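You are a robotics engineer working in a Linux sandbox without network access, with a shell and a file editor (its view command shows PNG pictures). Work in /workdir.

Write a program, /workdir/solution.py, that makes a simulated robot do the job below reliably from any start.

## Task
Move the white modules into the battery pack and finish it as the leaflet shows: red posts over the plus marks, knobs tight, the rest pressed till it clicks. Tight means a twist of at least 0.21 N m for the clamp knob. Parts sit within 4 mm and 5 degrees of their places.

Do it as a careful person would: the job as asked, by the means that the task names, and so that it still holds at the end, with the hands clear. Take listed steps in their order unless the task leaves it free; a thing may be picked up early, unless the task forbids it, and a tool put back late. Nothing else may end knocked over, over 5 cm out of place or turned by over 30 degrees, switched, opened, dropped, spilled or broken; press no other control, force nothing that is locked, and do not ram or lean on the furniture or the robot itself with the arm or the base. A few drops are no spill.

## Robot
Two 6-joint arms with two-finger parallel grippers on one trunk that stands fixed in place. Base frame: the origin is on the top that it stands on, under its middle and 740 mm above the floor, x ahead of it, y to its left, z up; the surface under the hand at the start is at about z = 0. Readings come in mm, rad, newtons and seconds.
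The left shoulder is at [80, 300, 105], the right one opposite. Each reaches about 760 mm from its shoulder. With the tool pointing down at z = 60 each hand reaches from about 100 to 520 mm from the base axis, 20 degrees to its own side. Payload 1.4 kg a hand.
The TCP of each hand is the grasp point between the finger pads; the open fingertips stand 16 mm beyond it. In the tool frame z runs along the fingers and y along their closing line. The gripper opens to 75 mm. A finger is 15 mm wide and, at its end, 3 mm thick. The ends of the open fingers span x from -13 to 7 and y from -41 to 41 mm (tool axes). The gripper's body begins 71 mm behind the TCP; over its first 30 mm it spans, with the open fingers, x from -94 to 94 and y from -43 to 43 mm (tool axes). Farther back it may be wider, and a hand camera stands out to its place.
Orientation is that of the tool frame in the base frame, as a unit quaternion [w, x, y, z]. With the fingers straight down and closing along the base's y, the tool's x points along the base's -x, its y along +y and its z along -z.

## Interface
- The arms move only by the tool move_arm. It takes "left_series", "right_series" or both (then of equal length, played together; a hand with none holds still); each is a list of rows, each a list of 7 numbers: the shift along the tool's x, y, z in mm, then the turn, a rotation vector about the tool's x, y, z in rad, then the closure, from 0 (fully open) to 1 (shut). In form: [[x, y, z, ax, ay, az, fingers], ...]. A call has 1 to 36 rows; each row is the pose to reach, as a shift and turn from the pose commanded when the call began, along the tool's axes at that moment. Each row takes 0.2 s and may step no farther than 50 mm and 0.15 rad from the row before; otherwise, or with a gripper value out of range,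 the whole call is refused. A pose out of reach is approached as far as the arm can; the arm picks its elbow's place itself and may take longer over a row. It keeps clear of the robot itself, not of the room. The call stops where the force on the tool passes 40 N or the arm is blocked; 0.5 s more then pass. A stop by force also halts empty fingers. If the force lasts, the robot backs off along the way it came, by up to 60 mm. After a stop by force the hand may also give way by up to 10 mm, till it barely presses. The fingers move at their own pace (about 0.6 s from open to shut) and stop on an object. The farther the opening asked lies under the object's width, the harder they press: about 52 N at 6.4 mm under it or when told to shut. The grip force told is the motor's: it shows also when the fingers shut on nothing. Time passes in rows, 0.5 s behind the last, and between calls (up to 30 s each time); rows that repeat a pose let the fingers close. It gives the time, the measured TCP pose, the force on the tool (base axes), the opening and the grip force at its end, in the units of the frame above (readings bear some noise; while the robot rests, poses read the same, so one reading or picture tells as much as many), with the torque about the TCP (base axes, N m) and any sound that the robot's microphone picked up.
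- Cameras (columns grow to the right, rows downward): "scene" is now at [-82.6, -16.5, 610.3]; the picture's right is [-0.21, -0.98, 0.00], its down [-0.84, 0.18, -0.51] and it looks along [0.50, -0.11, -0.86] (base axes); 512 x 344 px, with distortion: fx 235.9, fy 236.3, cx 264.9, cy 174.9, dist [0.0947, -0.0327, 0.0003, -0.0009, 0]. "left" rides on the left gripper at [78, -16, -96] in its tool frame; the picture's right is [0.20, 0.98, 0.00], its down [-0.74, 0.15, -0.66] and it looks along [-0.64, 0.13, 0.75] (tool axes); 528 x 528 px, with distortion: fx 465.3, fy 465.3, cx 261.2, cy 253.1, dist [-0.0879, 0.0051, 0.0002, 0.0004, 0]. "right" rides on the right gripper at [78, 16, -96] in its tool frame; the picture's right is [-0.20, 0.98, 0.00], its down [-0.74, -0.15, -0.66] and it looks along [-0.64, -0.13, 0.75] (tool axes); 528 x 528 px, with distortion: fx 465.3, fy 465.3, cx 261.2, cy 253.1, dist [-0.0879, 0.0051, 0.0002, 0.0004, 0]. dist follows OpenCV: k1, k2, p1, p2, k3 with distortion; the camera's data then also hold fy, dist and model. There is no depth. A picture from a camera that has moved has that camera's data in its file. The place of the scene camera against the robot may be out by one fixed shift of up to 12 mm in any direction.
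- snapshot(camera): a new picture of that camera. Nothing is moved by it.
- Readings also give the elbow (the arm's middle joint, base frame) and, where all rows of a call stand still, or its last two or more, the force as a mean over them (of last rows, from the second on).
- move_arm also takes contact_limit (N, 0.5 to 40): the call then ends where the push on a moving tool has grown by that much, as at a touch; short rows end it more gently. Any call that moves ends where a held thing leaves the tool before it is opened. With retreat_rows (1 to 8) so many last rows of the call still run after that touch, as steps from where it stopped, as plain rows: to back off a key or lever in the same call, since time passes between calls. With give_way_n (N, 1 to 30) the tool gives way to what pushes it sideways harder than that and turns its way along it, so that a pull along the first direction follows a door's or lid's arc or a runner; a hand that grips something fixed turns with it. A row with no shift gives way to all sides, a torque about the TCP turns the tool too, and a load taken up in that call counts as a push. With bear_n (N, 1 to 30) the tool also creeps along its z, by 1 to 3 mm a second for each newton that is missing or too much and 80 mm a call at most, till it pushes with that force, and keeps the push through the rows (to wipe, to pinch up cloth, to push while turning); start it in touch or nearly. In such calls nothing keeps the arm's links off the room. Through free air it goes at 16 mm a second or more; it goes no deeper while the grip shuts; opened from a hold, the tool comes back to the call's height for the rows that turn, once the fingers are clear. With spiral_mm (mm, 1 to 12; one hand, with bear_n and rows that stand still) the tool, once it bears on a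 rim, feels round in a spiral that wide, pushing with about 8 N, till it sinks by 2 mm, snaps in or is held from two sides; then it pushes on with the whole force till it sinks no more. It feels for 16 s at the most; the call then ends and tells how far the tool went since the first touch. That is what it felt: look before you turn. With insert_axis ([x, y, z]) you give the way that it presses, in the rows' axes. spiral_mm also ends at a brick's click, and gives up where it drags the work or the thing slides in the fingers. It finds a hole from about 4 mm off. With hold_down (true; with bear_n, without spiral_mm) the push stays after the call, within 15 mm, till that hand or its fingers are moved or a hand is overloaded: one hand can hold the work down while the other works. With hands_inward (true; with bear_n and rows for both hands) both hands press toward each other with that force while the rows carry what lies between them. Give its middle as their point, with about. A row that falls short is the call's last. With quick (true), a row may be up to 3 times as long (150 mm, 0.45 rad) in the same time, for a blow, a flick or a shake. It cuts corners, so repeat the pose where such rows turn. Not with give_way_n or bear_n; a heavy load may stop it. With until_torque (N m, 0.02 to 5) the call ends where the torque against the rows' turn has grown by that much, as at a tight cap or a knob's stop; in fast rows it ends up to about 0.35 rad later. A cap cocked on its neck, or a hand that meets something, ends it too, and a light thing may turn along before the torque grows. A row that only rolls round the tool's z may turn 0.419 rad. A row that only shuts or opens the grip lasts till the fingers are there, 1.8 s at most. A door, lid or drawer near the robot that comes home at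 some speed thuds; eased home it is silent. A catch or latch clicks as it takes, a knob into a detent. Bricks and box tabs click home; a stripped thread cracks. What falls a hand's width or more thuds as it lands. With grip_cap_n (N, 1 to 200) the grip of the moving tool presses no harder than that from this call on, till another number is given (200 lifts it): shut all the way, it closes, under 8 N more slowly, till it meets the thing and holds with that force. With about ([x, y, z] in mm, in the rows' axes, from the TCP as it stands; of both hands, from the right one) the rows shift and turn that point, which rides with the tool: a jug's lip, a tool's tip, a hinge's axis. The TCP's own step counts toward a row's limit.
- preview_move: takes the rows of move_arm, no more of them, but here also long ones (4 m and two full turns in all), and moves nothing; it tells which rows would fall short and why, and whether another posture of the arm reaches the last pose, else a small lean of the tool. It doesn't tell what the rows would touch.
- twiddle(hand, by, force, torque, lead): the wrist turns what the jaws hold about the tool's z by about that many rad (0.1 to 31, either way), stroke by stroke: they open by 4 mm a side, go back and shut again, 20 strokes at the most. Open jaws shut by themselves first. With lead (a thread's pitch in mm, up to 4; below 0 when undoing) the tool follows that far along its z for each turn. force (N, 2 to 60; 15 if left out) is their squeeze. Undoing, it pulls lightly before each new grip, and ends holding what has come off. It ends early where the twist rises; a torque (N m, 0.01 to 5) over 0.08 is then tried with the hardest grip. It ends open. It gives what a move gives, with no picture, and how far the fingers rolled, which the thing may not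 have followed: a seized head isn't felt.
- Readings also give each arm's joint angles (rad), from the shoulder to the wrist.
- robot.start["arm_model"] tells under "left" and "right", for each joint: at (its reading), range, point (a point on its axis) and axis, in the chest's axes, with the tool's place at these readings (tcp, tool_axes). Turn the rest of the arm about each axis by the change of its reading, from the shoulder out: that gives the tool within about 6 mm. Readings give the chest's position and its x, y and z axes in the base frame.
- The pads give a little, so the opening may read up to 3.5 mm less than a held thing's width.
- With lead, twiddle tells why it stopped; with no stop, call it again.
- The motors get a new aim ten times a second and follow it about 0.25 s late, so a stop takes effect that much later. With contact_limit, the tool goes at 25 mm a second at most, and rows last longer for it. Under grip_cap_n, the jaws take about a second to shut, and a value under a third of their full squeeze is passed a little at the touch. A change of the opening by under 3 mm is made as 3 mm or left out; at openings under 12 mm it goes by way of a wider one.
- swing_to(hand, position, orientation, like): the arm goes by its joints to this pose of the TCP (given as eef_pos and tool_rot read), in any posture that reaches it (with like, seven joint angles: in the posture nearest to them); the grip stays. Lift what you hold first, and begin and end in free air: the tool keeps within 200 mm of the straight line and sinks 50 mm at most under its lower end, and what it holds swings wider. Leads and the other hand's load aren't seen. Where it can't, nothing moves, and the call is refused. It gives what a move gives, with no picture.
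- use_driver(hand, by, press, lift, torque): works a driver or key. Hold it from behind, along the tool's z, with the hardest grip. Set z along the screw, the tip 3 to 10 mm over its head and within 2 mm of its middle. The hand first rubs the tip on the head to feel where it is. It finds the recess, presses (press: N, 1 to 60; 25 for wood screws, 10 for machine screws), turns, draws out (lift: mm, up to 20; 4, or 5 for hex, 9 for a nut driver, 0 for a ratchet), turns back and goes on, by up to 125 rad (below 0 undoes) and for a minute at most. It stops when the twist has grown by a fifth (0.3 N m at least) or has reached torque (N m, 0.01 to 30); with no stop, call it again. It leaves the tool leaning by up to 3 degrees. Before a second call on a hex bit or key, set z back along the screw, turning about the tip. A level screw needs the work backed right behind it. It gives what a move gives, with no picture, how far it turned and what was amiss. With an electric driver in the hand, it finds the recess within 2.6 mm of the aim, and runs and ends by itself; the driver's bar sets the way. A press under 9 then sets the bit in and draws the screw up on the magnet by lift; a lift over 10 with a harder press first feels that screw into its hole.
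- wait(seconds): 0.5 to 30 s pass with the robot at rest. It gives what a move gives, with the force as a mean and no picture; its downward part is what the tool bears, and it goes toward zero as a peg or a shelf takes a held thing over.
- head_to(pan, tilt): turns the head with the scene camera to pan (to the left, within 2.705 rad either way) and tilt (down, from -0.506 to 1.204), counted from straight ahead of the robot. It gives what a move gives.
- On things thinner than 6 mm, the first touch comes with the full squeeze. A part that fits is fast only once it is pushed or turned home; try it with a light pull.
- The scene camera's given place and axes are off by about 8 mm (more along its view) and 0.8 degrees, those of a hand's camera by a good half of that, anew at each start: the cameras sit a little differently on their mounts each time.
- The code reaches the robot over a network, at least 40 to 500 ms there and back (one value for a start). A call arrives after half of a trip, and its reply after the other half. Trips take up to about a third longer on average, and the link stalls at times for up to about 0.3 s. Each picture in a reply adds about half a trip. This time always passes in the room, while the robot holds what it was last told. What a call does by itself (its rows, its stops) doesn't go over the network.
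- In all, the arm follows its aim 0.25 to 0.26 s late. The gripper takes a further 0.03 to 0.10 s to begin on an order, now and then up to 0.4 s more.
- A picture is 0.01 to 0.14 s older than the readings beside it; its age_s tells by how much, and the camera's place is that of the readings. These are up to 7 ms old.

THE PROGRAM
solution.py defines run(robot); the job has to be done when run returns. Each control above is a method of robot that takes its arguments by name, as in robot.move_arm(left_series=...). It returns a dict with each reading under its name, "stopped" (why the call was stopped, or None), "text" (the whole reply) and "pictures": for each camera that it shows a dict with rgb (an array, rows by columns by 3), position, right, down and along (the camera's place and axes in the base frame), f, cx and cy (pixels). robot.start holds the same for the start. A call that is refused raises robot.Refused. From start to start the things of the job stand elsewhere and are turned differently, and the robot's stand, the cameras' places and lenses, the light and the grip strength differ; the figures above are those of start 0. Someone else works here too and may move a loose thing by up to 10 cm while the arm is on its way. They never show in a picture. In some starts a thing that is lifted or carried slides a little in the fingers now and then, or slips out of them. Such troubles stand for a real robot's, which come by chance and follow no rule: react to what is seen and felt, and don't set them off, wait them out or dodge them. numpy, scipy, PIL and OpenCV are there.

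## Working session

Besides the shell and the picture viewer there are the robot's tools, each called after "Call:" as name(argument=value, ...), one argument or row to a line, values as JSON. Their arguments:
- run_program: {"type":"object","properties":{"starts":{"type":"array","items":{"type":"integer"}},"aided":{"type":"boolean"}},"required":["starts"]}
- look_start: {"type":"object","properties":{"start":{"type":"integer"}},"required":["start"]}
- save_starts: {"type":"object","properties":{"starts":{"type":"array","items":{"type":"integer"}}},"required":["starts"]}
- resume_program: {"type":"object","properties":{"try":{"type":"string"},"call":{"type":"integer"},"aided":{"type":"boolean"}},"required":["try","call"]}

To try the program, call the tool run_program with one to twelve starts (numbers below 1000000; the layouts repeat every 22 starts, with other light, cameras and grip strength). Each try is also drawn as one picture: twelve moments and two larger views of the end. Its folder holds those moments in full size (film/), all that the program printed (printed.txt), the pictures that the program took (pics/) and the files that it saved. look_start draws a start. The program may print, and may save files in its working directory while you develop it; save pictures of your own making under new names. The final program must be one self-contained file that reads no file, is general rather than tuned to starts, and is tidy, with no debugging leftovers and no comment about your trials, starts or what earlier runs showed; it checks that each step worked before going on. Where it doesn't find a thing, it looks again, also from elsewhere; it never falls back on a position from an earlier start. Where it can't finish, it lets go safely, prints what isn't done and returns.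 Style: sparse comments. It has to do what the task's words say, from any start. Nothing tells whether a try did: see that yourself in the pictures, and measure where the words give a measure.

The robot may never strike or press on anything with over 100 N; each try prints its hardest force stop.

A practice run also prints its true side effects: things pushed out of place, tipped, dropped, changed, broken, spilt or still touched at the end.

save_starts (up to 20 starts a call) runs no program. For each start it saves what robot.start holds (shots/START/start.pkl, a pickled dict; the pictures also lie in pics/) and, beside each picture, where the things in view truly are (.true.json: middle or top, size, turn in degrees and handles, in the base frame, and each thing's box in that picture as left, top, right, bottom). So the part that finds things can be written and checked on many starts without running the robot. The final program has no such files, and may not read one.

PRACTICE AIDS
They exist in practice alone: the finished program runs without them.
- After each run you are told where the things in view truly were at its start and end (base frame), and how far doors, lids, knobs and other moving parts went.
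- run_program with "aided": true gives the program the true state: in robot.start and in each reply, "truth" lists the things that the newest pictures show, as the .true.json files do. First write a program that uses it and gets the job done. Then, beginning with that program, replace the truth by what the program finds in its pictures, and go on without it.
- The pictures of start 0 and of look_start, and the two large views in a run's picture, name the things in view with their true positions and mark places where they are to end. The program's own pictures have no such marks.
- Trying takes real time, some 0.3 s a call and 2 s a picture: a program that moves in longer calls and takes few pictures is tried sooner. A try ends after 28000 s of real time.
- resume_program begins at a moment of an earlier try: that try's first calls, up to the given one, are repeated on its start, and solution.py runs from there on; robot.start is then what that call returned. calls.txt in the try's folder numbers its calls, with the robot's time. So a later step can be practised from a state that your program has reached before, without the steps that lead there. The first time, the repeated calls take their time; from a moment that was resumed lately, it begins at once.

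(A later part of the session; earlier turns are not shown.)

```bash
cd /workdir && ls && wc -l src/* && cat mk.sh && cat cfg.json && cat ed.py
```

```text
__pycache__
bound.pkl
bound2.pkl
cfg.json
colours.pkl
crop.py
dev.py
devw.py
e1.py
ed.py
exp1.py
exp2.py
fitgeo.py
fitshow.py
kin.pkl
kin0.py
mk.sh
mont.py
mounts.pkl
parts0.py
pics
plot.py
runs
s0.txt
s1.txt
session.pkl
shots
show.py
sim.py
solution.py
src
start0
t1.py
t10.py
t11.py
t12.py
t13.py
t14.py
t15.py
t16.py
t17.py
t18.py
t2.py
t20.py
t21.py
t22.py
t23.py
t24.py
t25.py
t26.py
t27.py
t28.py
t29.py
t3.py
t30.py
t31.py
t32.py
t33.py
t34.py
t35.py
t4.py
t5.py
t6.py
t7.py
t8.py
t9.py
v
x_explore_old.py
   197 src/a_base.py
   169 src/b_shapes.py
   214 src/c_models.py
   192 src/d_view.py
   254 src/e_world.py
   287 src/f_find.py
   199 src/g_arm.py
   338 src/h_plan.py
   109 src/i_cell.py
   215 src/j_job.py
   271 src/k_work.py
    49 src/x_log.py
    20 src/x_run.py
  2514 total
#!/bin/sh
cat /workdir/src/[a-w]_*.py /workdir/src/x_log.py /workdir/src/x_run.py > /workdir/solution.py && python -m py_compile /workdir/solution.py
{"exp":"exp1.py"}
import glob
class F:
    def __init__(s,key): s.p=glob.glob('/workdir/src/%s*.py'%key)[0];s.s=open(s.p).read()
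    def rep(s,a,b,n=1):
        assert s.s.count(a)>=1,('missing',a)
        assert n==0 or s.s.count(a)==n,('count',s.s.count(a),a)
        s.s=s.s.replace(a,b);return s.save()
    def between(s,a,b,new):
        i=s.s.index(a);j=s.s.index(b,i) if b else len(s.s);s.s=s.s[:i]+new+s.s[j:];return s.save()
    def save(s): open(s.p,'w').write(s.s);return s
```

```bash
cd /workdir && cat src/a_base.py src/b_shapes.py
```

```text
import contextlib
import functools
import math
import numpy as np
import cv2
from scipy.spatial import ConvexHull
from scipy.spatial.transform import Rotation

HANDS = ("left", "right")
SIDE = {"left": 1.0, "right": -1.0}
DEG = math.pi / 180


def rot(v):
    return cv2.Rodrigues(np.asarray(v, float).reshape(3, 1))[0]


def rotvec(R):
    return Rotation.from_matrix(R).as_rotvec()


def rx(a):
    c, s = math.cos(a), math.sin(a)
    return np.array([[1, 0, 0], [0, c, -s], [0, s, c]])


def ry(a):
    c, s = math.cos(a), math.sin(a)
    return np.array([[c, 0, s], [0, 1, 0], [-s, 0, c]])


def rz(a):
    c, s = math.cos(a), math.sin(a)
    return np.array([[c, -s, 0], [s, c, 0], [0, 0, 1]])


def pose(p=(0, 0, 0), R=None):
    T = np.eye(4)
    T[:3, 3] = p
    if R is not None:
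        T[:3, :3] = R
    return T


def flat(x, y, yaw, z=0.0):
    return pose((x, y, z), rz(yaw))


def inv(T):
    return pose(-T[:3, :3].T @ T[:3, 3], T[:3, :3].T)


def apply(T, P):
    return np.asarray(P, float) @ T[:3, :3].T + T[:3, 3]


def shifted(T, d):
    return pose(T[:3, 3] + d, T[:3, :3])


def yaw_of(T):
    return math.atan2(T[1, 0] - T[0, 1], T[0, 0] + T[1, 1])


def wrap(a, period=2 * math.pi):
    return (a + period / 2) % period - period / 2


def unit(v):
    v = np.asarray(v, float)
    return v / (np.linalg.norm(v) + 1e-12)


def angle_between(A, B):
    return math.acos(min(1.0, max(-1.0, (np.trace(A[:3, :3].T @ B[:3, :3]) - 1) / 2)))


def blend(A, B, s):
    return pose(A[:3, 3] + s * (B[:3, 3] - A[:3, 3]), A[:3, :3] @ rot(s * rotvec(A[:3, :3].T @ B[:3, :3])))


def cross_matrix(v):
    return np.array([[0, -v[2], v[1]], [v[2], 0, -v[0]], [-v[1], v[0], 0]])


def nudged(T, d):
    """T shifted by d[:3] and turned about its own origin by d[3:], both in the outer frame's axes."""
    return pose(T[:3, 3] + d[:3], rot(d[3:]) @ T[:3, :3])


def difference(A, B):
    return np.concatenate([A[:3, 3] - B[:3, 3], rotvec(A[:3, :3] @ B[:3, :3].T)])


def lever(r):
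    """Carries a shift and turn over to a point r farther on."""
    M = np.eye(6)
    M[:3, 3:] = -cross_matrix(r)
    return M


def both_turned(R):
    return np.kron(np.eye(2), R[:3, :3])


def spread(shift, turn):
    return np.concatenate([np.broadcast_to(shift, 3), np.broadcast_to(turn, 3) * DEG])


def from_quat(q):
    return Rotation.from_quat([q[1], q[2], q[3], q[0]]).as_matrix()


def to_quat(R):
    x, y, z, w = Rotation.from_matrix(R).as_quat()
    return [float(w), float(x), float(y), float(z)]


# Arm kinematics. Joints: pan, shoulder, elbow, wrist pitch, wrist yaw, roll; signs as for the right arm.

UPPER, FORE, FORE_BEND, WRIST = 264.0, math.hypot(245, 60), math.atan2(60, 245), 74.0
TOOL = np.array([44.0, 0.0, 166.3])
Q_LOW = np.array([-2.58, -1.535, 0.035, -1.535, -1.535, -2.059])
Q_HIGH = np.array([2.58, 2.059, 3.054, 1.535, 1.535, 2.059])
LINK_MASSES = ((1, (0, 0, 132), 1.47), (2, (-54, 0, 121), 0.98), (3, (-40, 0, 55), 0.47), (4, (0, 0, 35), 0.4),
               (5, (5, 0, 85), 0.65))


def arm_foot(hand):
    return np.array([60.0, 300.0 * SIDE[hand], 0.0])


def joints_of(hand, read):
    s = -SIDE[hand]
    return np.array([s * read[0], read[1], read[3], read[4], s * (read[5] - math.pi / 2), s * read[6]])


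def joints_as_read(hand, q):
    s = -SIDE[hand]
    return [float(v) for v in (s * q[0], q[1], 0, q[2], q[3], s * q[4] + math.pi / 2, s * q[5])]


def chain(hand, q):
    """The frames of the six joints and of the tool."""
    steps = (pose(arm_foot(hand) + (0, 0, 105), rz(q[0])), pose((20, 0, 0), ry(q[1])), pose((0, 0, UPPER), ry(q[2])),
             pose((-60, 0, 245), ry(q[3])), pose((0, 0, WRIST), rx(q[4])), pose((0, 0, 0), rz(q[5])), pose(TOOL))
    frames, T = [], np.eye(4)
    for step in steps:
        T = T @ step
        frames.append(T)
    return frames


def fk(hand, q):
    return chain(hand, q)[-1]


def jacobian(frames):
    axes = np.array([F[:3, k] for F, k in zip(frames, (2, 1, 1, 1, 0, 2))])
    return np.hstack([np.cross(axes, frames[-1][:3, 3] - np.array([F[:3, 3] for F in frames[:6]])), axes]).T


def torque_of(frames, point, force):
    """The joint torques (N m) of a force on the tool."""
    return jacobian(frames).T @ np.concatenate([force, np.cross(point - frames[-1][:3, 3], force)]) / 1000


def own_weight(frames):
    J, torque = jacobian(frames), np.zeros(6)
    for k, centre, mass in LINK_MASSES:
        r, f = apply(frames[k], centre) - frames[-1][:3, 3], -9.81e-3 * mass
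        torque[:k + 1] += f * (J[2] + r[1] * J[3] - r[0] * J[4])[:k + 1]
    return torque


def ik(hand, T, offset=0.0):
    """Joint angles, less an offset, for tool poses, and how far (rad) they stay inside the arm's limits."""
    R = T[..., :3, :3]
    x, y, z = np.moveaxis(T[..., :3, 3] - R @ TOOL - arm_foot(hand), -1, 0)
    pan = np.arctan2(y, x)
    c, s = np.cos(pan)[..., None], np.sin(pan)[..., None]
    ahead, aside = c * R[..., 0, :] + s * R[..., 1, :], c * R[..., 1, :] - s * R[..., 0, :]
    pitch = np.arctan2(ahead[..., 2], R[..., 2, 2]) % (2 * math.pi)
    r, h = np.hypot(x, y) - 20 - WRIST * np.sin(pitch), z - 105 - WRIST * np.cos(pitch)
    span = (r * r + h * h - UPPER ** 2 - FORE ** 2) / (2 * UPPER * FORE)
    bend = np.arccos(np.clip(span, -1, 1))
    shoulder = np.arctan2(r, h) - np.arctan2(FORE * np.sin(bend), UPPER + FORE * np.cos(bend))
    elbow = bend + FORE_BEND
    q = np.stack([pan, shoulder, elbow, pitch - shoulder - elbow, -np.arcsin(np.clip(aside[..., 2], -1, 1)),
                  np.arctan2(aside[..., 0], aside[..., 1])], -1) - offset
    stretch = 0.5 * (bend - 0.3) - np.maximum(span - 1, 0)
    return q, np.minimum(np.minimum(q - Q_LOW, Q_HIGH - q).min(-1), stretch)


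def down(yaw, lean=0.0):
    """Tool axes for fingers pointing down, the camera behind them looking toward yaw, the tips leaning that way."""
    return rz(yaw) @ ry(math.pi - lean)


# Shapes: unions of convex solids, each lofted through rings of corners.

# name: hue (deg), its half width, least and most saturation, least and most brightness (the table's is 1)
COLOURS = {
    "any": (0, 180, 0, 9, 0, 9),
    "table": (141, 10, 0.21, 0.46, 0.3, 1.7),
    "sky": (158, 8, 0.62, 2.5, 0.55, 2.0),
    "orange": (-41, 13, 0.55, 2.5, 0.4, 1.9),
    "red": (3, 10, 0.5, 2.5, 0.4, 1.6),
    "green": (-159, 17, 0.48, 2.5, 0.25, 1.4),
    "brass": (-78, 10, 0.38, 1.2, 0.45, 1.9),
    "copper": (-36, 14, 0.28, 1.0, 0.35, 1.9),
    "white": (0, 180, 0, 0.09, 0.65, 3.0),
    "paper": (0, 180, 0, 0.17, 0.9, 3.0),
    "steel": (0, 180, 0, 0.08, 0.65, 3.0),
    "shiny": (0, 180, 0, 0.18, 0.25, 3.0),
    "dark": (0, 180, 0, 0.17, 0.0, 0.75),
}
COLOUR_NAMES = list(COLOURS)
ANY, TABLE = 0, 1
METALS = [COLOUR_NAMES.index(name) for name in ("brass", "copper")]
SHADE = np.array([{"dark": -1, "white": 1, "steel": 1}.get(name, 0) for name in COLOURS])


class Solid:
    def __init__(self, rings, colour, rims=True, ribs=True, edges=True, bulk=True):
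        """rims, ribs: whether the creases along and across the rings show; bulk: whether things can run into it."""
        rings = np.asarray(rings, float)
        m, n = rings.shape[:2]
        self.corners = rings.reshape(-1, 3)
        self.colour, self.bulk = COLOUR_NAMES.index(colour), bulk
        k = np.arange(n)
        nxt = (k + 1) % n
        sides = np.cross(rings[1:, nxt] - rings[:-1], rings[1:] - rings[:-1, nxt]).reshape(-1, 3)
        ends = [np.cross(r, r[nxt]).sum(0) for r in (rings[0], rings[-1])]
        normals = np.vstack([sides, ends])
        normals /= np.linalg.norm(normals, axis=1, keepdims=True)
        on = np.vstack([rings[:-1].reshape(-1, 3), rings[0, 0], rings[-1, 0]])
        normals *= np.sign(np.sum(normals * (on - self.corners.mean(0)), axis=1, keepdims=True))
        self.planes = np.column_stack([normals, np.sum(normals * on, axis=1)])
        low, top, rows = (m - 1) * n, (m - 1) * n + 1, []
        thin = np.linalg.norm(rings[-1, 0] - rings[0, 0]) < 0.2
        for j in range(m - 1 if thin else 0, m):
            rows += [(j * n + i, j * n + nxt[i], (j - 1) * n + i if j else low, j * n + i if j < m - 1 else top, rims)
                     for i in k]
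        for j in range(0 if thin else m - 1):
            rows += [(j * n + i, (j + 1) * n + i, j * n + (i - 1) % n, j * n + i, ribs) for i in k]
        self.wires = np.array(rows, int)[:, :2]
        self.edges = np.array(rows if edges else [], int).reshape(-1, 5)

    def moved(self, T):
        self.corners = apply(T, self.corners)
        normals = self.planes[:, :3] @ T[:3, :3].T
        self.planes = np.column_stack([normals, self.planes[:, 3] + normals @ T[:3, 3]])
        return self


def oblong(x0, x1, y0, y1, z, cut=0.0):
    if cut:
        return [(x0 + cut, y0, z), (x1 - cut, y0, z), (x1, y0 + cut, z), (x1, y1 - cut, z),
                (x1 - cut, y1, z), (x0 + cut, y1, z), (x0, y1 - cut, z), (x0, y0 + cut, z)]
    return [(x0, y0, z), (x1, y0, z), (x1, y1, z), (x0, y1, z)]


def box(x, y, hx, hy, z0, z1, colour, bevel=0.0, **kw):
    rings = [oblong(x - hx, x + hx, y - hy, y + hy, z) for z in (z0, z1 - bevel)]
    if bevel:
        rings.append(oblong(x - hx + bevel, x + hx - bevel, y - hy + bevel, y + hy - bevel, z1))
    return Solid(rings, colour, **kw)


def pillow(x, y, hx, hy, z0, z1, colour, radius, **kw):
    c = 0.586 * radius
    rings = [oblong(x - hx + i, x + hx - i, y - hy + i, y + hy - i, z, c - 0.586 * i)
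             for z, i in ((z0, c), (z0 + c, 0), (z1 - c, 0), (z1, c))]
    return Solid(rings, colour, rims=False, ribs=False, **kw)


def turned(x, y, profile, colour, n=16, **kw):
    a = np.arange(n) * 2 * math.pi / n
    grow = 1.0 if n < 12 else 2 / (1 + math.cos(math.pi / n))
    rings = [np.column_stack([x + grow * r * np.cos(a), y + grow * r * np.sin(a), z + 0 * a]) for r, z in profile]
    return Solid(rings, colour, **{"ribs": False, **kw})


def mark(x, y, hx, hy, z, colour):
    return box(x, y, hx, hy, z - 0.05, z + 0.05, colour, bulk=False)


def dot(x, y, r, z, colour):
    return turned(x, y, ((r, z - 0.05), (r, z + 0.05)), colour, bulk=False)


def socket(x, y, hx, hy, wall, z0, z1, colour, bevel=1.5):
    walls = []
    for s in (-1, 1):
        for outer, inner in (((x + s * hx, y, 0, hy), (-s * wall, 0)), ((x, y + s * hy, hx, 0), (0, -s * wall))):
            cx, cy, ax, ay = outer
            rings = []
            for z, part in ((z0, 1.0), (z1 - bevel, 1.0), (z1, 1 - bevel / wall)):
                xs = sorted((cx - ax, cx + ax + part * inner[0]))
                ys = sorted((cy - ay, cy + ay + part * inner[1]))
                rings.append(oblong(*xs, *ys, z))
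            walls.append(Solid(rings, colour))
    return walls


class Shape:
    def __init__(self, solids):
        self.solids = solids
        corner_at = np.cumsum([0] + [len(s.corners) for s in solids])
        face_at = np.cumsum([0] + [len(s.planes) for s in solids])
        self.corners = np.vstack([s.corners for s in solids])
        self.planes = np.vstack([s.planes for s in solids])
        self.solid_of_face = np.repeat(np.arange(len(solids)), np.diff(face_at))
        self.edges = np.vstack([s.edges + (c, c, f, f, 0) for s, c, f in zip(solids, corner_at, face_at)])
        self.colours = np.array([s.colour for s in solids])
        self.low, self.high = self.corners.min(0), self.corners.max(0)
        self.middle = (self.low + self.high) / 2
        self.radius = float(np.linalg.norm(self.corners - self.middle, axis=1).max())
        self.hull = self.corners[ConvexHull(self.corners).vertices]

    def cast(self, eye, rays):
        """For rays from eye (shape's frame): the inverse depth of the first hit, 0 for a miss, and its solid."""
        den = self.planes[:, 3] - self.planes[:, :3] @ eye
        den[np.abs(den) < 1e-3] = 1e-3
        slopes = (self.planes[:, :3] / den[:, None]).astype(np.float32)
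        rays = rays.astype(np.float32)
        front = den < 0
        ids, first = np.unique(self.solid_of_face[front], return_index=True)
        back = ~front & np.isin(self.solid_of_face, ids)
        if not len(ids):
            return np.zeros(len(rays)), np.zeros(len(rays), int)
        enter = np.minimum.reduceat(slopes[front] @ rays.T, first)
        leave = np.maximum.reduceat(slopes[back] @ rays.T, np.unique(self.solid_of_face[back], return_index=True)[1])
        enter[enter < np.maximum(leave, 0)] = 0
        best = enter.argmax(0)
        return enter[best, np.arange(len(rays))], ids[best]

    def body(self):
        """Points along the edges of the bulky solids, these solids' planes, and where each solid's planes begin."""
        solids, points = [s for s in self.solids if s.bulk], []
        for solid in solids:
            for a, b in solid.corners[solid.wires]:
                points.append(np.linspace(a, b, int(np.linalg.norm(b - a) / 7) + 2))
        points = np.vstack(points)
        points = points[np.unique(np.round(points / 1.5), axis=0, return_index=True)[1]]
        return points, np.vstack([s.planes for s in solids]), np.cumsum([0] + [len(s.planes) for s in solids[:-1]])

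    def distance(self, P, most):
        """At most the distance from the nearest of these points; below 0 for one inside."""
        P = P[np.all((P > self.low - most) & (P < self.high + most), axis=1)]
        if not len(P):
            return most
        _, planes, first = self.body
        return min(most, np.maximum.reduceat(planes[:, :3] @ P.T - planes[:, 3:], first).min())


def gap_between(a, A, b, B, most):
    if np.linalg.norm(apply(A, a.middle) - apply(B, b.middle)) > a.radius + b.radius + most:
        return most
    M = inv(A) @ B
    hull = apply(M, b.hull)
    if np.any(hull.min(0) > a.high + most) or np.any(hull.max(0) < a.low - most):
        return most
    return min(a.distance(apply(M, b.body[0]), most), b.distance(apply(inv(M), a.body[0]), most))
```

```bash
cd /workdir && cat src/c_models.py
```

```text
# The robot. A finger, in the tool's frame: height, least and greatest x, inner and outer face.

FINGER = ((16.0, -5.7, 6.0, 0.0, 2.9), (-11.4, -30.3, 6.2, 0.85, 7.7), (-52.0, -53.5, 6.3, 2.0, 24.5),
          (-71.0, -94.0, 8.0, 2.0, 25.0))
ARM_BOXES = ([(5, 46, 44, -105, 35)], [(0, 32, 38, -30, 295)], [(-25, 58, 40, -36, 110), (-55, 34, 34, 110, 278)],
             [(0, 38, 38, -30, 105)], [(0, 36, 36, -30, 30)], [(0, 36, 36, 0, 70)], [(0, 98, 66, -125, -66), (-20, 30, 42, -66, 16)])
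LINKS, BERTHS = ([Shape([box(x, 0, hx + more, hy + more, z0 - more, z1 + more, "any", edges=False) for x, hx, hy, z0, z1 in boxes])
                  for boxes in ARM_BOXES[:count]] for count, more in ((6, 0), (7, 20)))
TRUNK = Shape([turned(0, 0, ((58, 0), (58, 14)), "any", edges=False), box(0, 0, 36, 36, 0, 40, "any", edges=False),
               Solid([oblong(x - 26, x + 26, -26, 26, z) for x, z in ((0, 0), (-160, 560))], "any", edges=False)] +
              [box(60, y, 40, hy, 0, z, "any", edges=False) for y in (-300, 300) for hy, z in ((104, 5), (40, 60))])
CASING = Shape([box(-42, 0, 54, 54, -110, -68, "any"), box(35, 0, 30, 25, -135, -105, "any"),
                box(0, 0, 22, 40, -26, 2, "any").moved(pose((78, 0, -96), ry(-0.71)))])

# The room that the robot itself keeps clear: balls about the hand (centre, radius), and rods (ends, radius).
FINGER_BALLS = np.array([(3, 8, 12, 6), (-26, 9, -40, 16)], float)
HAND_BALLS = np.array([(x, s * y, z, r) for x, y, z, r in ((-9, 43, -52, 26), (-70, 42, -60, 28)) for s in (-1, 1)] +
                      [(-44, 0, -95, 38), (-45, 0, -135, 36), (-50, 0, -176, 43), (88, -19, -109, 17), (72, -14, -111, 18)], float)
FIXED_RODS = [((32, 0, 33), (-248, 0, 557), 23), ((0, 0, 0), (-160, 0, 560), 26), ((-14, 0, -39), (1, 0, 29), 51)] + \
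    [((64, y - 83, 35), (64, y + 83, 35), 35) for y in (-300, 300)]
SHOULDER_RODS = [((-3, 0, -7), (-3, 0, 37), 46), ((0, 0, 0), (0, 0, UPPER), 31)]


def finger_solids(gap):
    solids = []
    for s in (-1, 1):
        rings = [oblong(x0, x1, *sorted((s * (gap / 2 + i), s * (gap / 2 + o))), z) for z, x0, x1, i, o in FINGER]
        solids += [Solid(rings[k:k + 2], "dark", rims=False, ribs=False, edges=k < 2) for k in range(3)]
    return solids


@functools.lru_cache(32)
def fingers_shape(gap):
    return Shape(finger_solids(gap))


@functools.lru_cache(8)
def gripper_shape(gap):
    return Shape([box(-42, 0, 54, 75, -100, -63, "dark", edges=False)] + finger_solids(gap))


# The parts, upright, with the origin in the middle of the foot.

BAY, POST, STUD, FLOOR = 66.0, 43.0, 160.0, 10.0
BOTH = (-1, 1)


def ramp(x0, x1, y0, y1, z0, z1, bevel, inset, colour):
    rings = [oblong(x0, x1, y0, y1, z0), oblong(x0, x1, y0, y1, z1 - bevel),
             oblong(*(np.array([x0, x1, y0, y1]) + bevel * np.array(inset)), z1)]
    return Solid(rings, colour)


def chassis_solids():
    solids = [box(0, -24, 175.6, 89.5, FLOOR - 0.1, FLOOR, "steel"), box(0, -24, 175, 89, 0, FLOOR - 0.2, "any", edges=False)]
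    for s in BOTH:
        solids += [ramp(-146.0, 146.0, 58.5, 65.5, FLOOR, 27.5, 2.0, (0, 0, 1, 0), "dark"),
                   ramp(139.7, 146.8, -58.5, 58.5, FLOOR, 38.0, 2.0, (1, 0, 0, 0), "dark"),
                   turned(STUD, 0, ((6, FLOOR), (6, 67)), "shiny"), turned(STUD, 0, ((3, 67), (3, 83), (2, 84)), "shiny")]
        solids += [ramp(k * BAY - 7.25, k * BAY + 7.25, 48.4, 59.0, FLOOR, 28.0, 2.5, (1, -1, 1, 0), "dark") for k in range(-2, 3)]
        solids += [mark((k - 1.5) * BAY, 36, 11, 2.75, FLOOR, "dark" if k % 2 else "red") for k in range(4)]
        solids += [mark((k - 1.5) * BAY, 36, 2.75, 11, FLOOR, "red") for k in (0, 2)]
        if s < 0:
            for solid in solids[2:]:
                solid.moved(flat(0, 0, math.pi))
    return solids + socket(-75, -94, 25.55, 9.57, 5, FLOOR, 21.2, "dark") + socket(75, -94, 20.55, 12.55, 5, FLOOR, 21.2, "orange")


def module_solids():
    solids = [Solid([oblong(-25 + i, 25 - i, -58 + i, 58 - i, z, 0.8) for z, i in ((0, 1.5), (5, 0.3))], "dark", False, False),
              pillow(0, 0, 25, 58, 4.5, 57, "white", 1.5)]
    for s, colour in ((1, "red"), (-1, "dark")):
        solids += [mark(0, s * 43.3, 21, 11.2, 57, colour), turned(0, s * POST, ((9, 57), (9, 59.5)), colour, n=12),
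                   turned(0, s * POST, ((4, 59.5), (4, 70.3), (2.5, 72)), "copper", n=12, rims=False)]
    return solids


def spacer_solids(ribbed=True):
    ribs = [box(0, k * 11.2, 6.7, 2.46, 0, 55.2, "dark", bulk=k % 2 == 0) for k in range(-4, 5) if ribbed]
    return [box(0, 0, 4.55 if ribbed else 6.7, 47.2, 0, 55.2, "dark"), box(0, 0, 6.7, 11, 55.2, 82.1, "dark", 1.5)] + ribs


def frame_solids():
    return [solid for s in BOTH for solid in (box(0, s * 21, 144, 6, 0, 8, "brass"), box(s * 160, 0, 16, 27, 0, 8, "brass"),
                                              dot(s * STUD, 0, 4.1, 8, "any"))]


def knob_solids():
    return [turned(0, 0, ((7.5, 0), (7.5, 16)), "any"), turned(0, 0, ((15.1, 16), (15.1, 30)), "sky", n=10), dot(0, 0, 3.45, 30, "any")]


def link_solids():
    return [pillow(0, 0, 44, 9.9, 0, 18, "orange", 1.3)] + [dot(s * BAY / 2, 0, 6.1, 18, "dark") for s in BOTH]


def cap_solids(colour):
    return [turned(0, 0, ((10, 0), (10, 19), (8, 21)), colour)]


def monitor_solids():
    return [box(0, 0, 20, 4, 0, 11, "dark"), pillow(0, 0, 28.2, 10.9, 9.3, 49.2, "green", 2.2),
            mark(0, 31.2, 23, 8.2, 10.9, "white").moved(pose(R=rx(math.pi / 2)))]


def plug_solids():
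    return [box(0, 0, 15, 7, 0, 11, "dark"), pillow(0, 0, 21.05, 12.9, 9.4, 27.4, "orange", 2.2), box(0, 0, 12, 5.7, 27, 41, "orange"),
            pillow(0, 0, 24, 8.4, 39.5, 53.7, "orange", 3.5)]


def stand_solids():
    return [box(0, 0, 84.2, 26, 0, 4, "steel")] + socket(-44, 0, 26.5, 10.5, 5, 4, 16, "steel") + \
        socket(44, 0, 21.6, 13.5, 5, 4, 16, "steel")


def rack_solids():
    return [box(0, 0, 105, 40, 0, 6, "steel")] + [box(k * 44 + s * 9.9, 0, 1.7, 30, 6, 21.6, "shiny") for k in range(-2, 3) for s in BOTH]


def rest_solids():
    return [box(s * 100, 0, 6, 36, 0, 14, "steel") for s in BOTH] + [box(0, 0, 100, 8, 0, 4, "steel")]


def leaflet_solids():
    return [Solid([oblong(-218, 218, -2, 170, 0), oblong(-218, 218, 105, 170, 280)], "any", edges=False)]


def lying(shape, R):
    """The pose in which a shape, turned by R, rests on the table with its middle over the origin."""
    middle = R @ shape.middle
    return pose((-middle[0], -middle[1], -(shape.corners @ R[2]).min()), R)


class Grasp:
    """A pose of the tool in a part's frame. With a skew, the fingers come at entry and turn the part as they shut."""

    def __init__(self, T, width, cost=0.0, skew=0.0, axis=(0, 0, 1), overlap=25.0):
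        self.T, self.width, self.cost = T, width, cost
        pads = pose(apply(T, (0, 0, 10)))
        self.entry = pads @ pose(R=rot(skew * np.array(axis))) @ inv(pads) @ T
        self.span = width / math.cos(skew) + overlap * abs(math.tan(skew))


def pinches(point, across, width, leans, toward=(0, 0, -1), cost=0.0):
    """Grasps that close along across, with the ends of the pads on point, coming in along toward, leant by these degrees."""
    grasps = []
    for y in (unit(across), -unit(across)):
        for lean in leans:
            z = rot(y * lean * DEG) @ toward
            grasps.append(Grasp(pose(point - 10 * z, np.column_stack([np.cross(y, z), y, z])), width, cost))
    return grasps


def fan(most, step):
    return np.arange(-most, most + step / 2, step)


def all_round(z, width, count, first, leans):
    turns = (first + np.arange(count) / count) * math.pi
    return [g for a in turns for g in pinches((0, 0, z), (math.cos(a), math.sin(a), 0), width, leans)]


X, Y, Z = np.eye(3)


def frame_grasps():
    """Those near the middle, from which the camera sees a hole, cost least."""
    grasps = [g for x in fan(66, 22) for a in fan(32, 8) for g in pinches((x, 0, 7.3 + abs(a) / 12), Y, 54, [a], cost=abs(x) / 45)]
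    for grasp in grasps:
        holes = apply(inv(grasp.T), [(s * STUD, 0, 8) for s in BOTH]) - (78, 0, -96)
        grasp.cost += 2.5 * (np.min(holes[:, 0] / holes[:, 2]) < -1.65)
    return grasps


class Kind:
    def __init__(self, name, solids, count, colour, anchor, period, rests=((0, 0),), mass=0.0, grasps=(), makeshifts=()):
        """colour, anchor: a patch by which it is spotted; period: of its symmetry about z; rests: its turns about x and y;
        makeshifts: grasps that only serve to bring it to a better place on the table."""
        self.name, self.shape, self.count, self.mass = name, Shape(solids), count, mass
        self.colour, self.anchor, self.period = colour, np.array(anchor, float), period * DEG
        self.rests = [lying(self.shape, rx(a * DEG) @ ry(b * DEG)) for a, b in rests]
        self.grasps, self.makeshifts = (
            [g for g in group if gap_between(fingers_shape(round(g.width) + 2), g.T, self.shape, np.eye(4), 1) > -0.4]
            for group in (grasps, makeshifts))


CHASSIS = Kind("chassis", chassis_solids(), 1, "orange", (75, -94, 20), 360)
MODULE = Kind("module", module_solids(), 4, "red", (0, 43, 57), 360, mass=0.42, grasps=pinches((0, 0, 41), X, 50, fan(50, 10)),
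              makeshifts=[g for y in fan(40, 20) for g in pinches((0, y, 43), X, 50, fan(60, 10), cost=abs(y) / 30)])
SPACER = Kind("cooling spacer", spacer_solids(), 5, "dark", (0, 0, 50), 180, mass=0.04,
              grasps=pinches((0, 0, 70), X, 13.4, fan(40, 10)), makeshifts=pinches((0, 0, 70), X, 13.4, (-60, -50, 50, 60)))
FRAME = Kind("clamp frame", frame_solids(), 1, "brass", (0, 0, 8), 180, mass=0.15, grasps=frame_grasps())
KNOB = Kind("clamp knob", knob_solids(), 2, "sky", (0, 0, 26), 36, mass=0.02, grasps=all_round(26, 28.7, 5, 0.1, fan(36, 12)),
            makeshifts=all_round(25, 28.7, 5, 0.1, (-54, -45, 45, 54)))
LINK = Kind("busbar link", link_solids(), 3, "orange", (0, 0, 14), 180, mass=0.04, grasps=pinches((0, 0, 15), Y, 19.8, fan(40, 10)),
            makeshifts=[g for x in fan(32, 16) for g in pinches((x, 0, 14), Y, 19.8, fan(50, 10), cost=abs(x) / 40)])
CAP_GRASPS = dict(mass=0.01, grasps=all_round(16, 20, 6, 0, fan(36, 12)), makeshifts=all_round(15, 20, 6, 0, (-52, -44, 44, 52)))
RED_CAP = Kind("red cap", cap_solids("red"), 1, "red", (0, 0, 14), 1, **CAP_GRASPS)
BLACK_CAP = Kind("black cap", cap_solids("dark"), 1, "dark", (0, 0, 12), 1, **CAP_GRASPS)
MONITOR = Kind("cell monitor", monitor_solids(), 1, "green", (0, 0, 30), 360, ((-90, 0), (90, 0), (0, 0)), mass=0.04,
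               grasps=pinches((0, 0, 32), X, 56.4, fan(120, 6)) + pinches((0, 0, 41), Y, 21.8, fan(50, 10)),
               makeshifts=[g for z in (20, 41) for g in pinches((0, -4, z), X, 56.4, fan(50, 10), Y, 0.5)] +
               [g for x in fan(12, 12) for g in pinches((x, -1, 24.6), Z, 49.2, fan(50, 10), Y, 1.0)])
PLUG = Kind("service plug", plug_solids(), 1, "orange", (0, 0, 30), 180, ((-90, 0), (0, 0)), mass=0.04,
            grasps=pinches((0, 0, 20), X, 42.1, fan(120, 6)) + pinches((0, 0, 46.5), X, 47.5, fan(120, 6), cost=1.5) +
            pinches((0, 0, 46.5), Y, 16.8, fan(50, 10)), makeshifts=pinches((0, -2, 26.8), Z, 53.7, fan(50, 10), Y, 1.0))
STAND = Kind("plug stand", stand_solids(), 1, "steel", (0, 0, 4), 360)
RACK = Kind("spacer rack", rack_solids(), 1, "steel", (0, 0, 6), 180)
SLOTS = [pose((k * 44, 0, 6)) for k in range(-2, 3)]
FULL_RACK = Kind("full rack", rack_solids() + [s.moved(T) for T in SLOTS for s in spacer_solids(False)], 1, "dark", (0, 0, 45), 180)
REST = Kind("frame rest", rest_solids(), 1, "steel", (0, 0, 6), 180)
LEAFLET = Kind("leaflet", leaflet_solids(), 1, "white", (0, 0, 0), 360)
KINDS = (CHASSIS, FRAME, MODULE, LINK, PLUG, MONITOR, STAND, KNOB, RED_CAP, FULL_RACK, RACK, SPACER, REST, BLACK_CAP, LEAFLET)
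```

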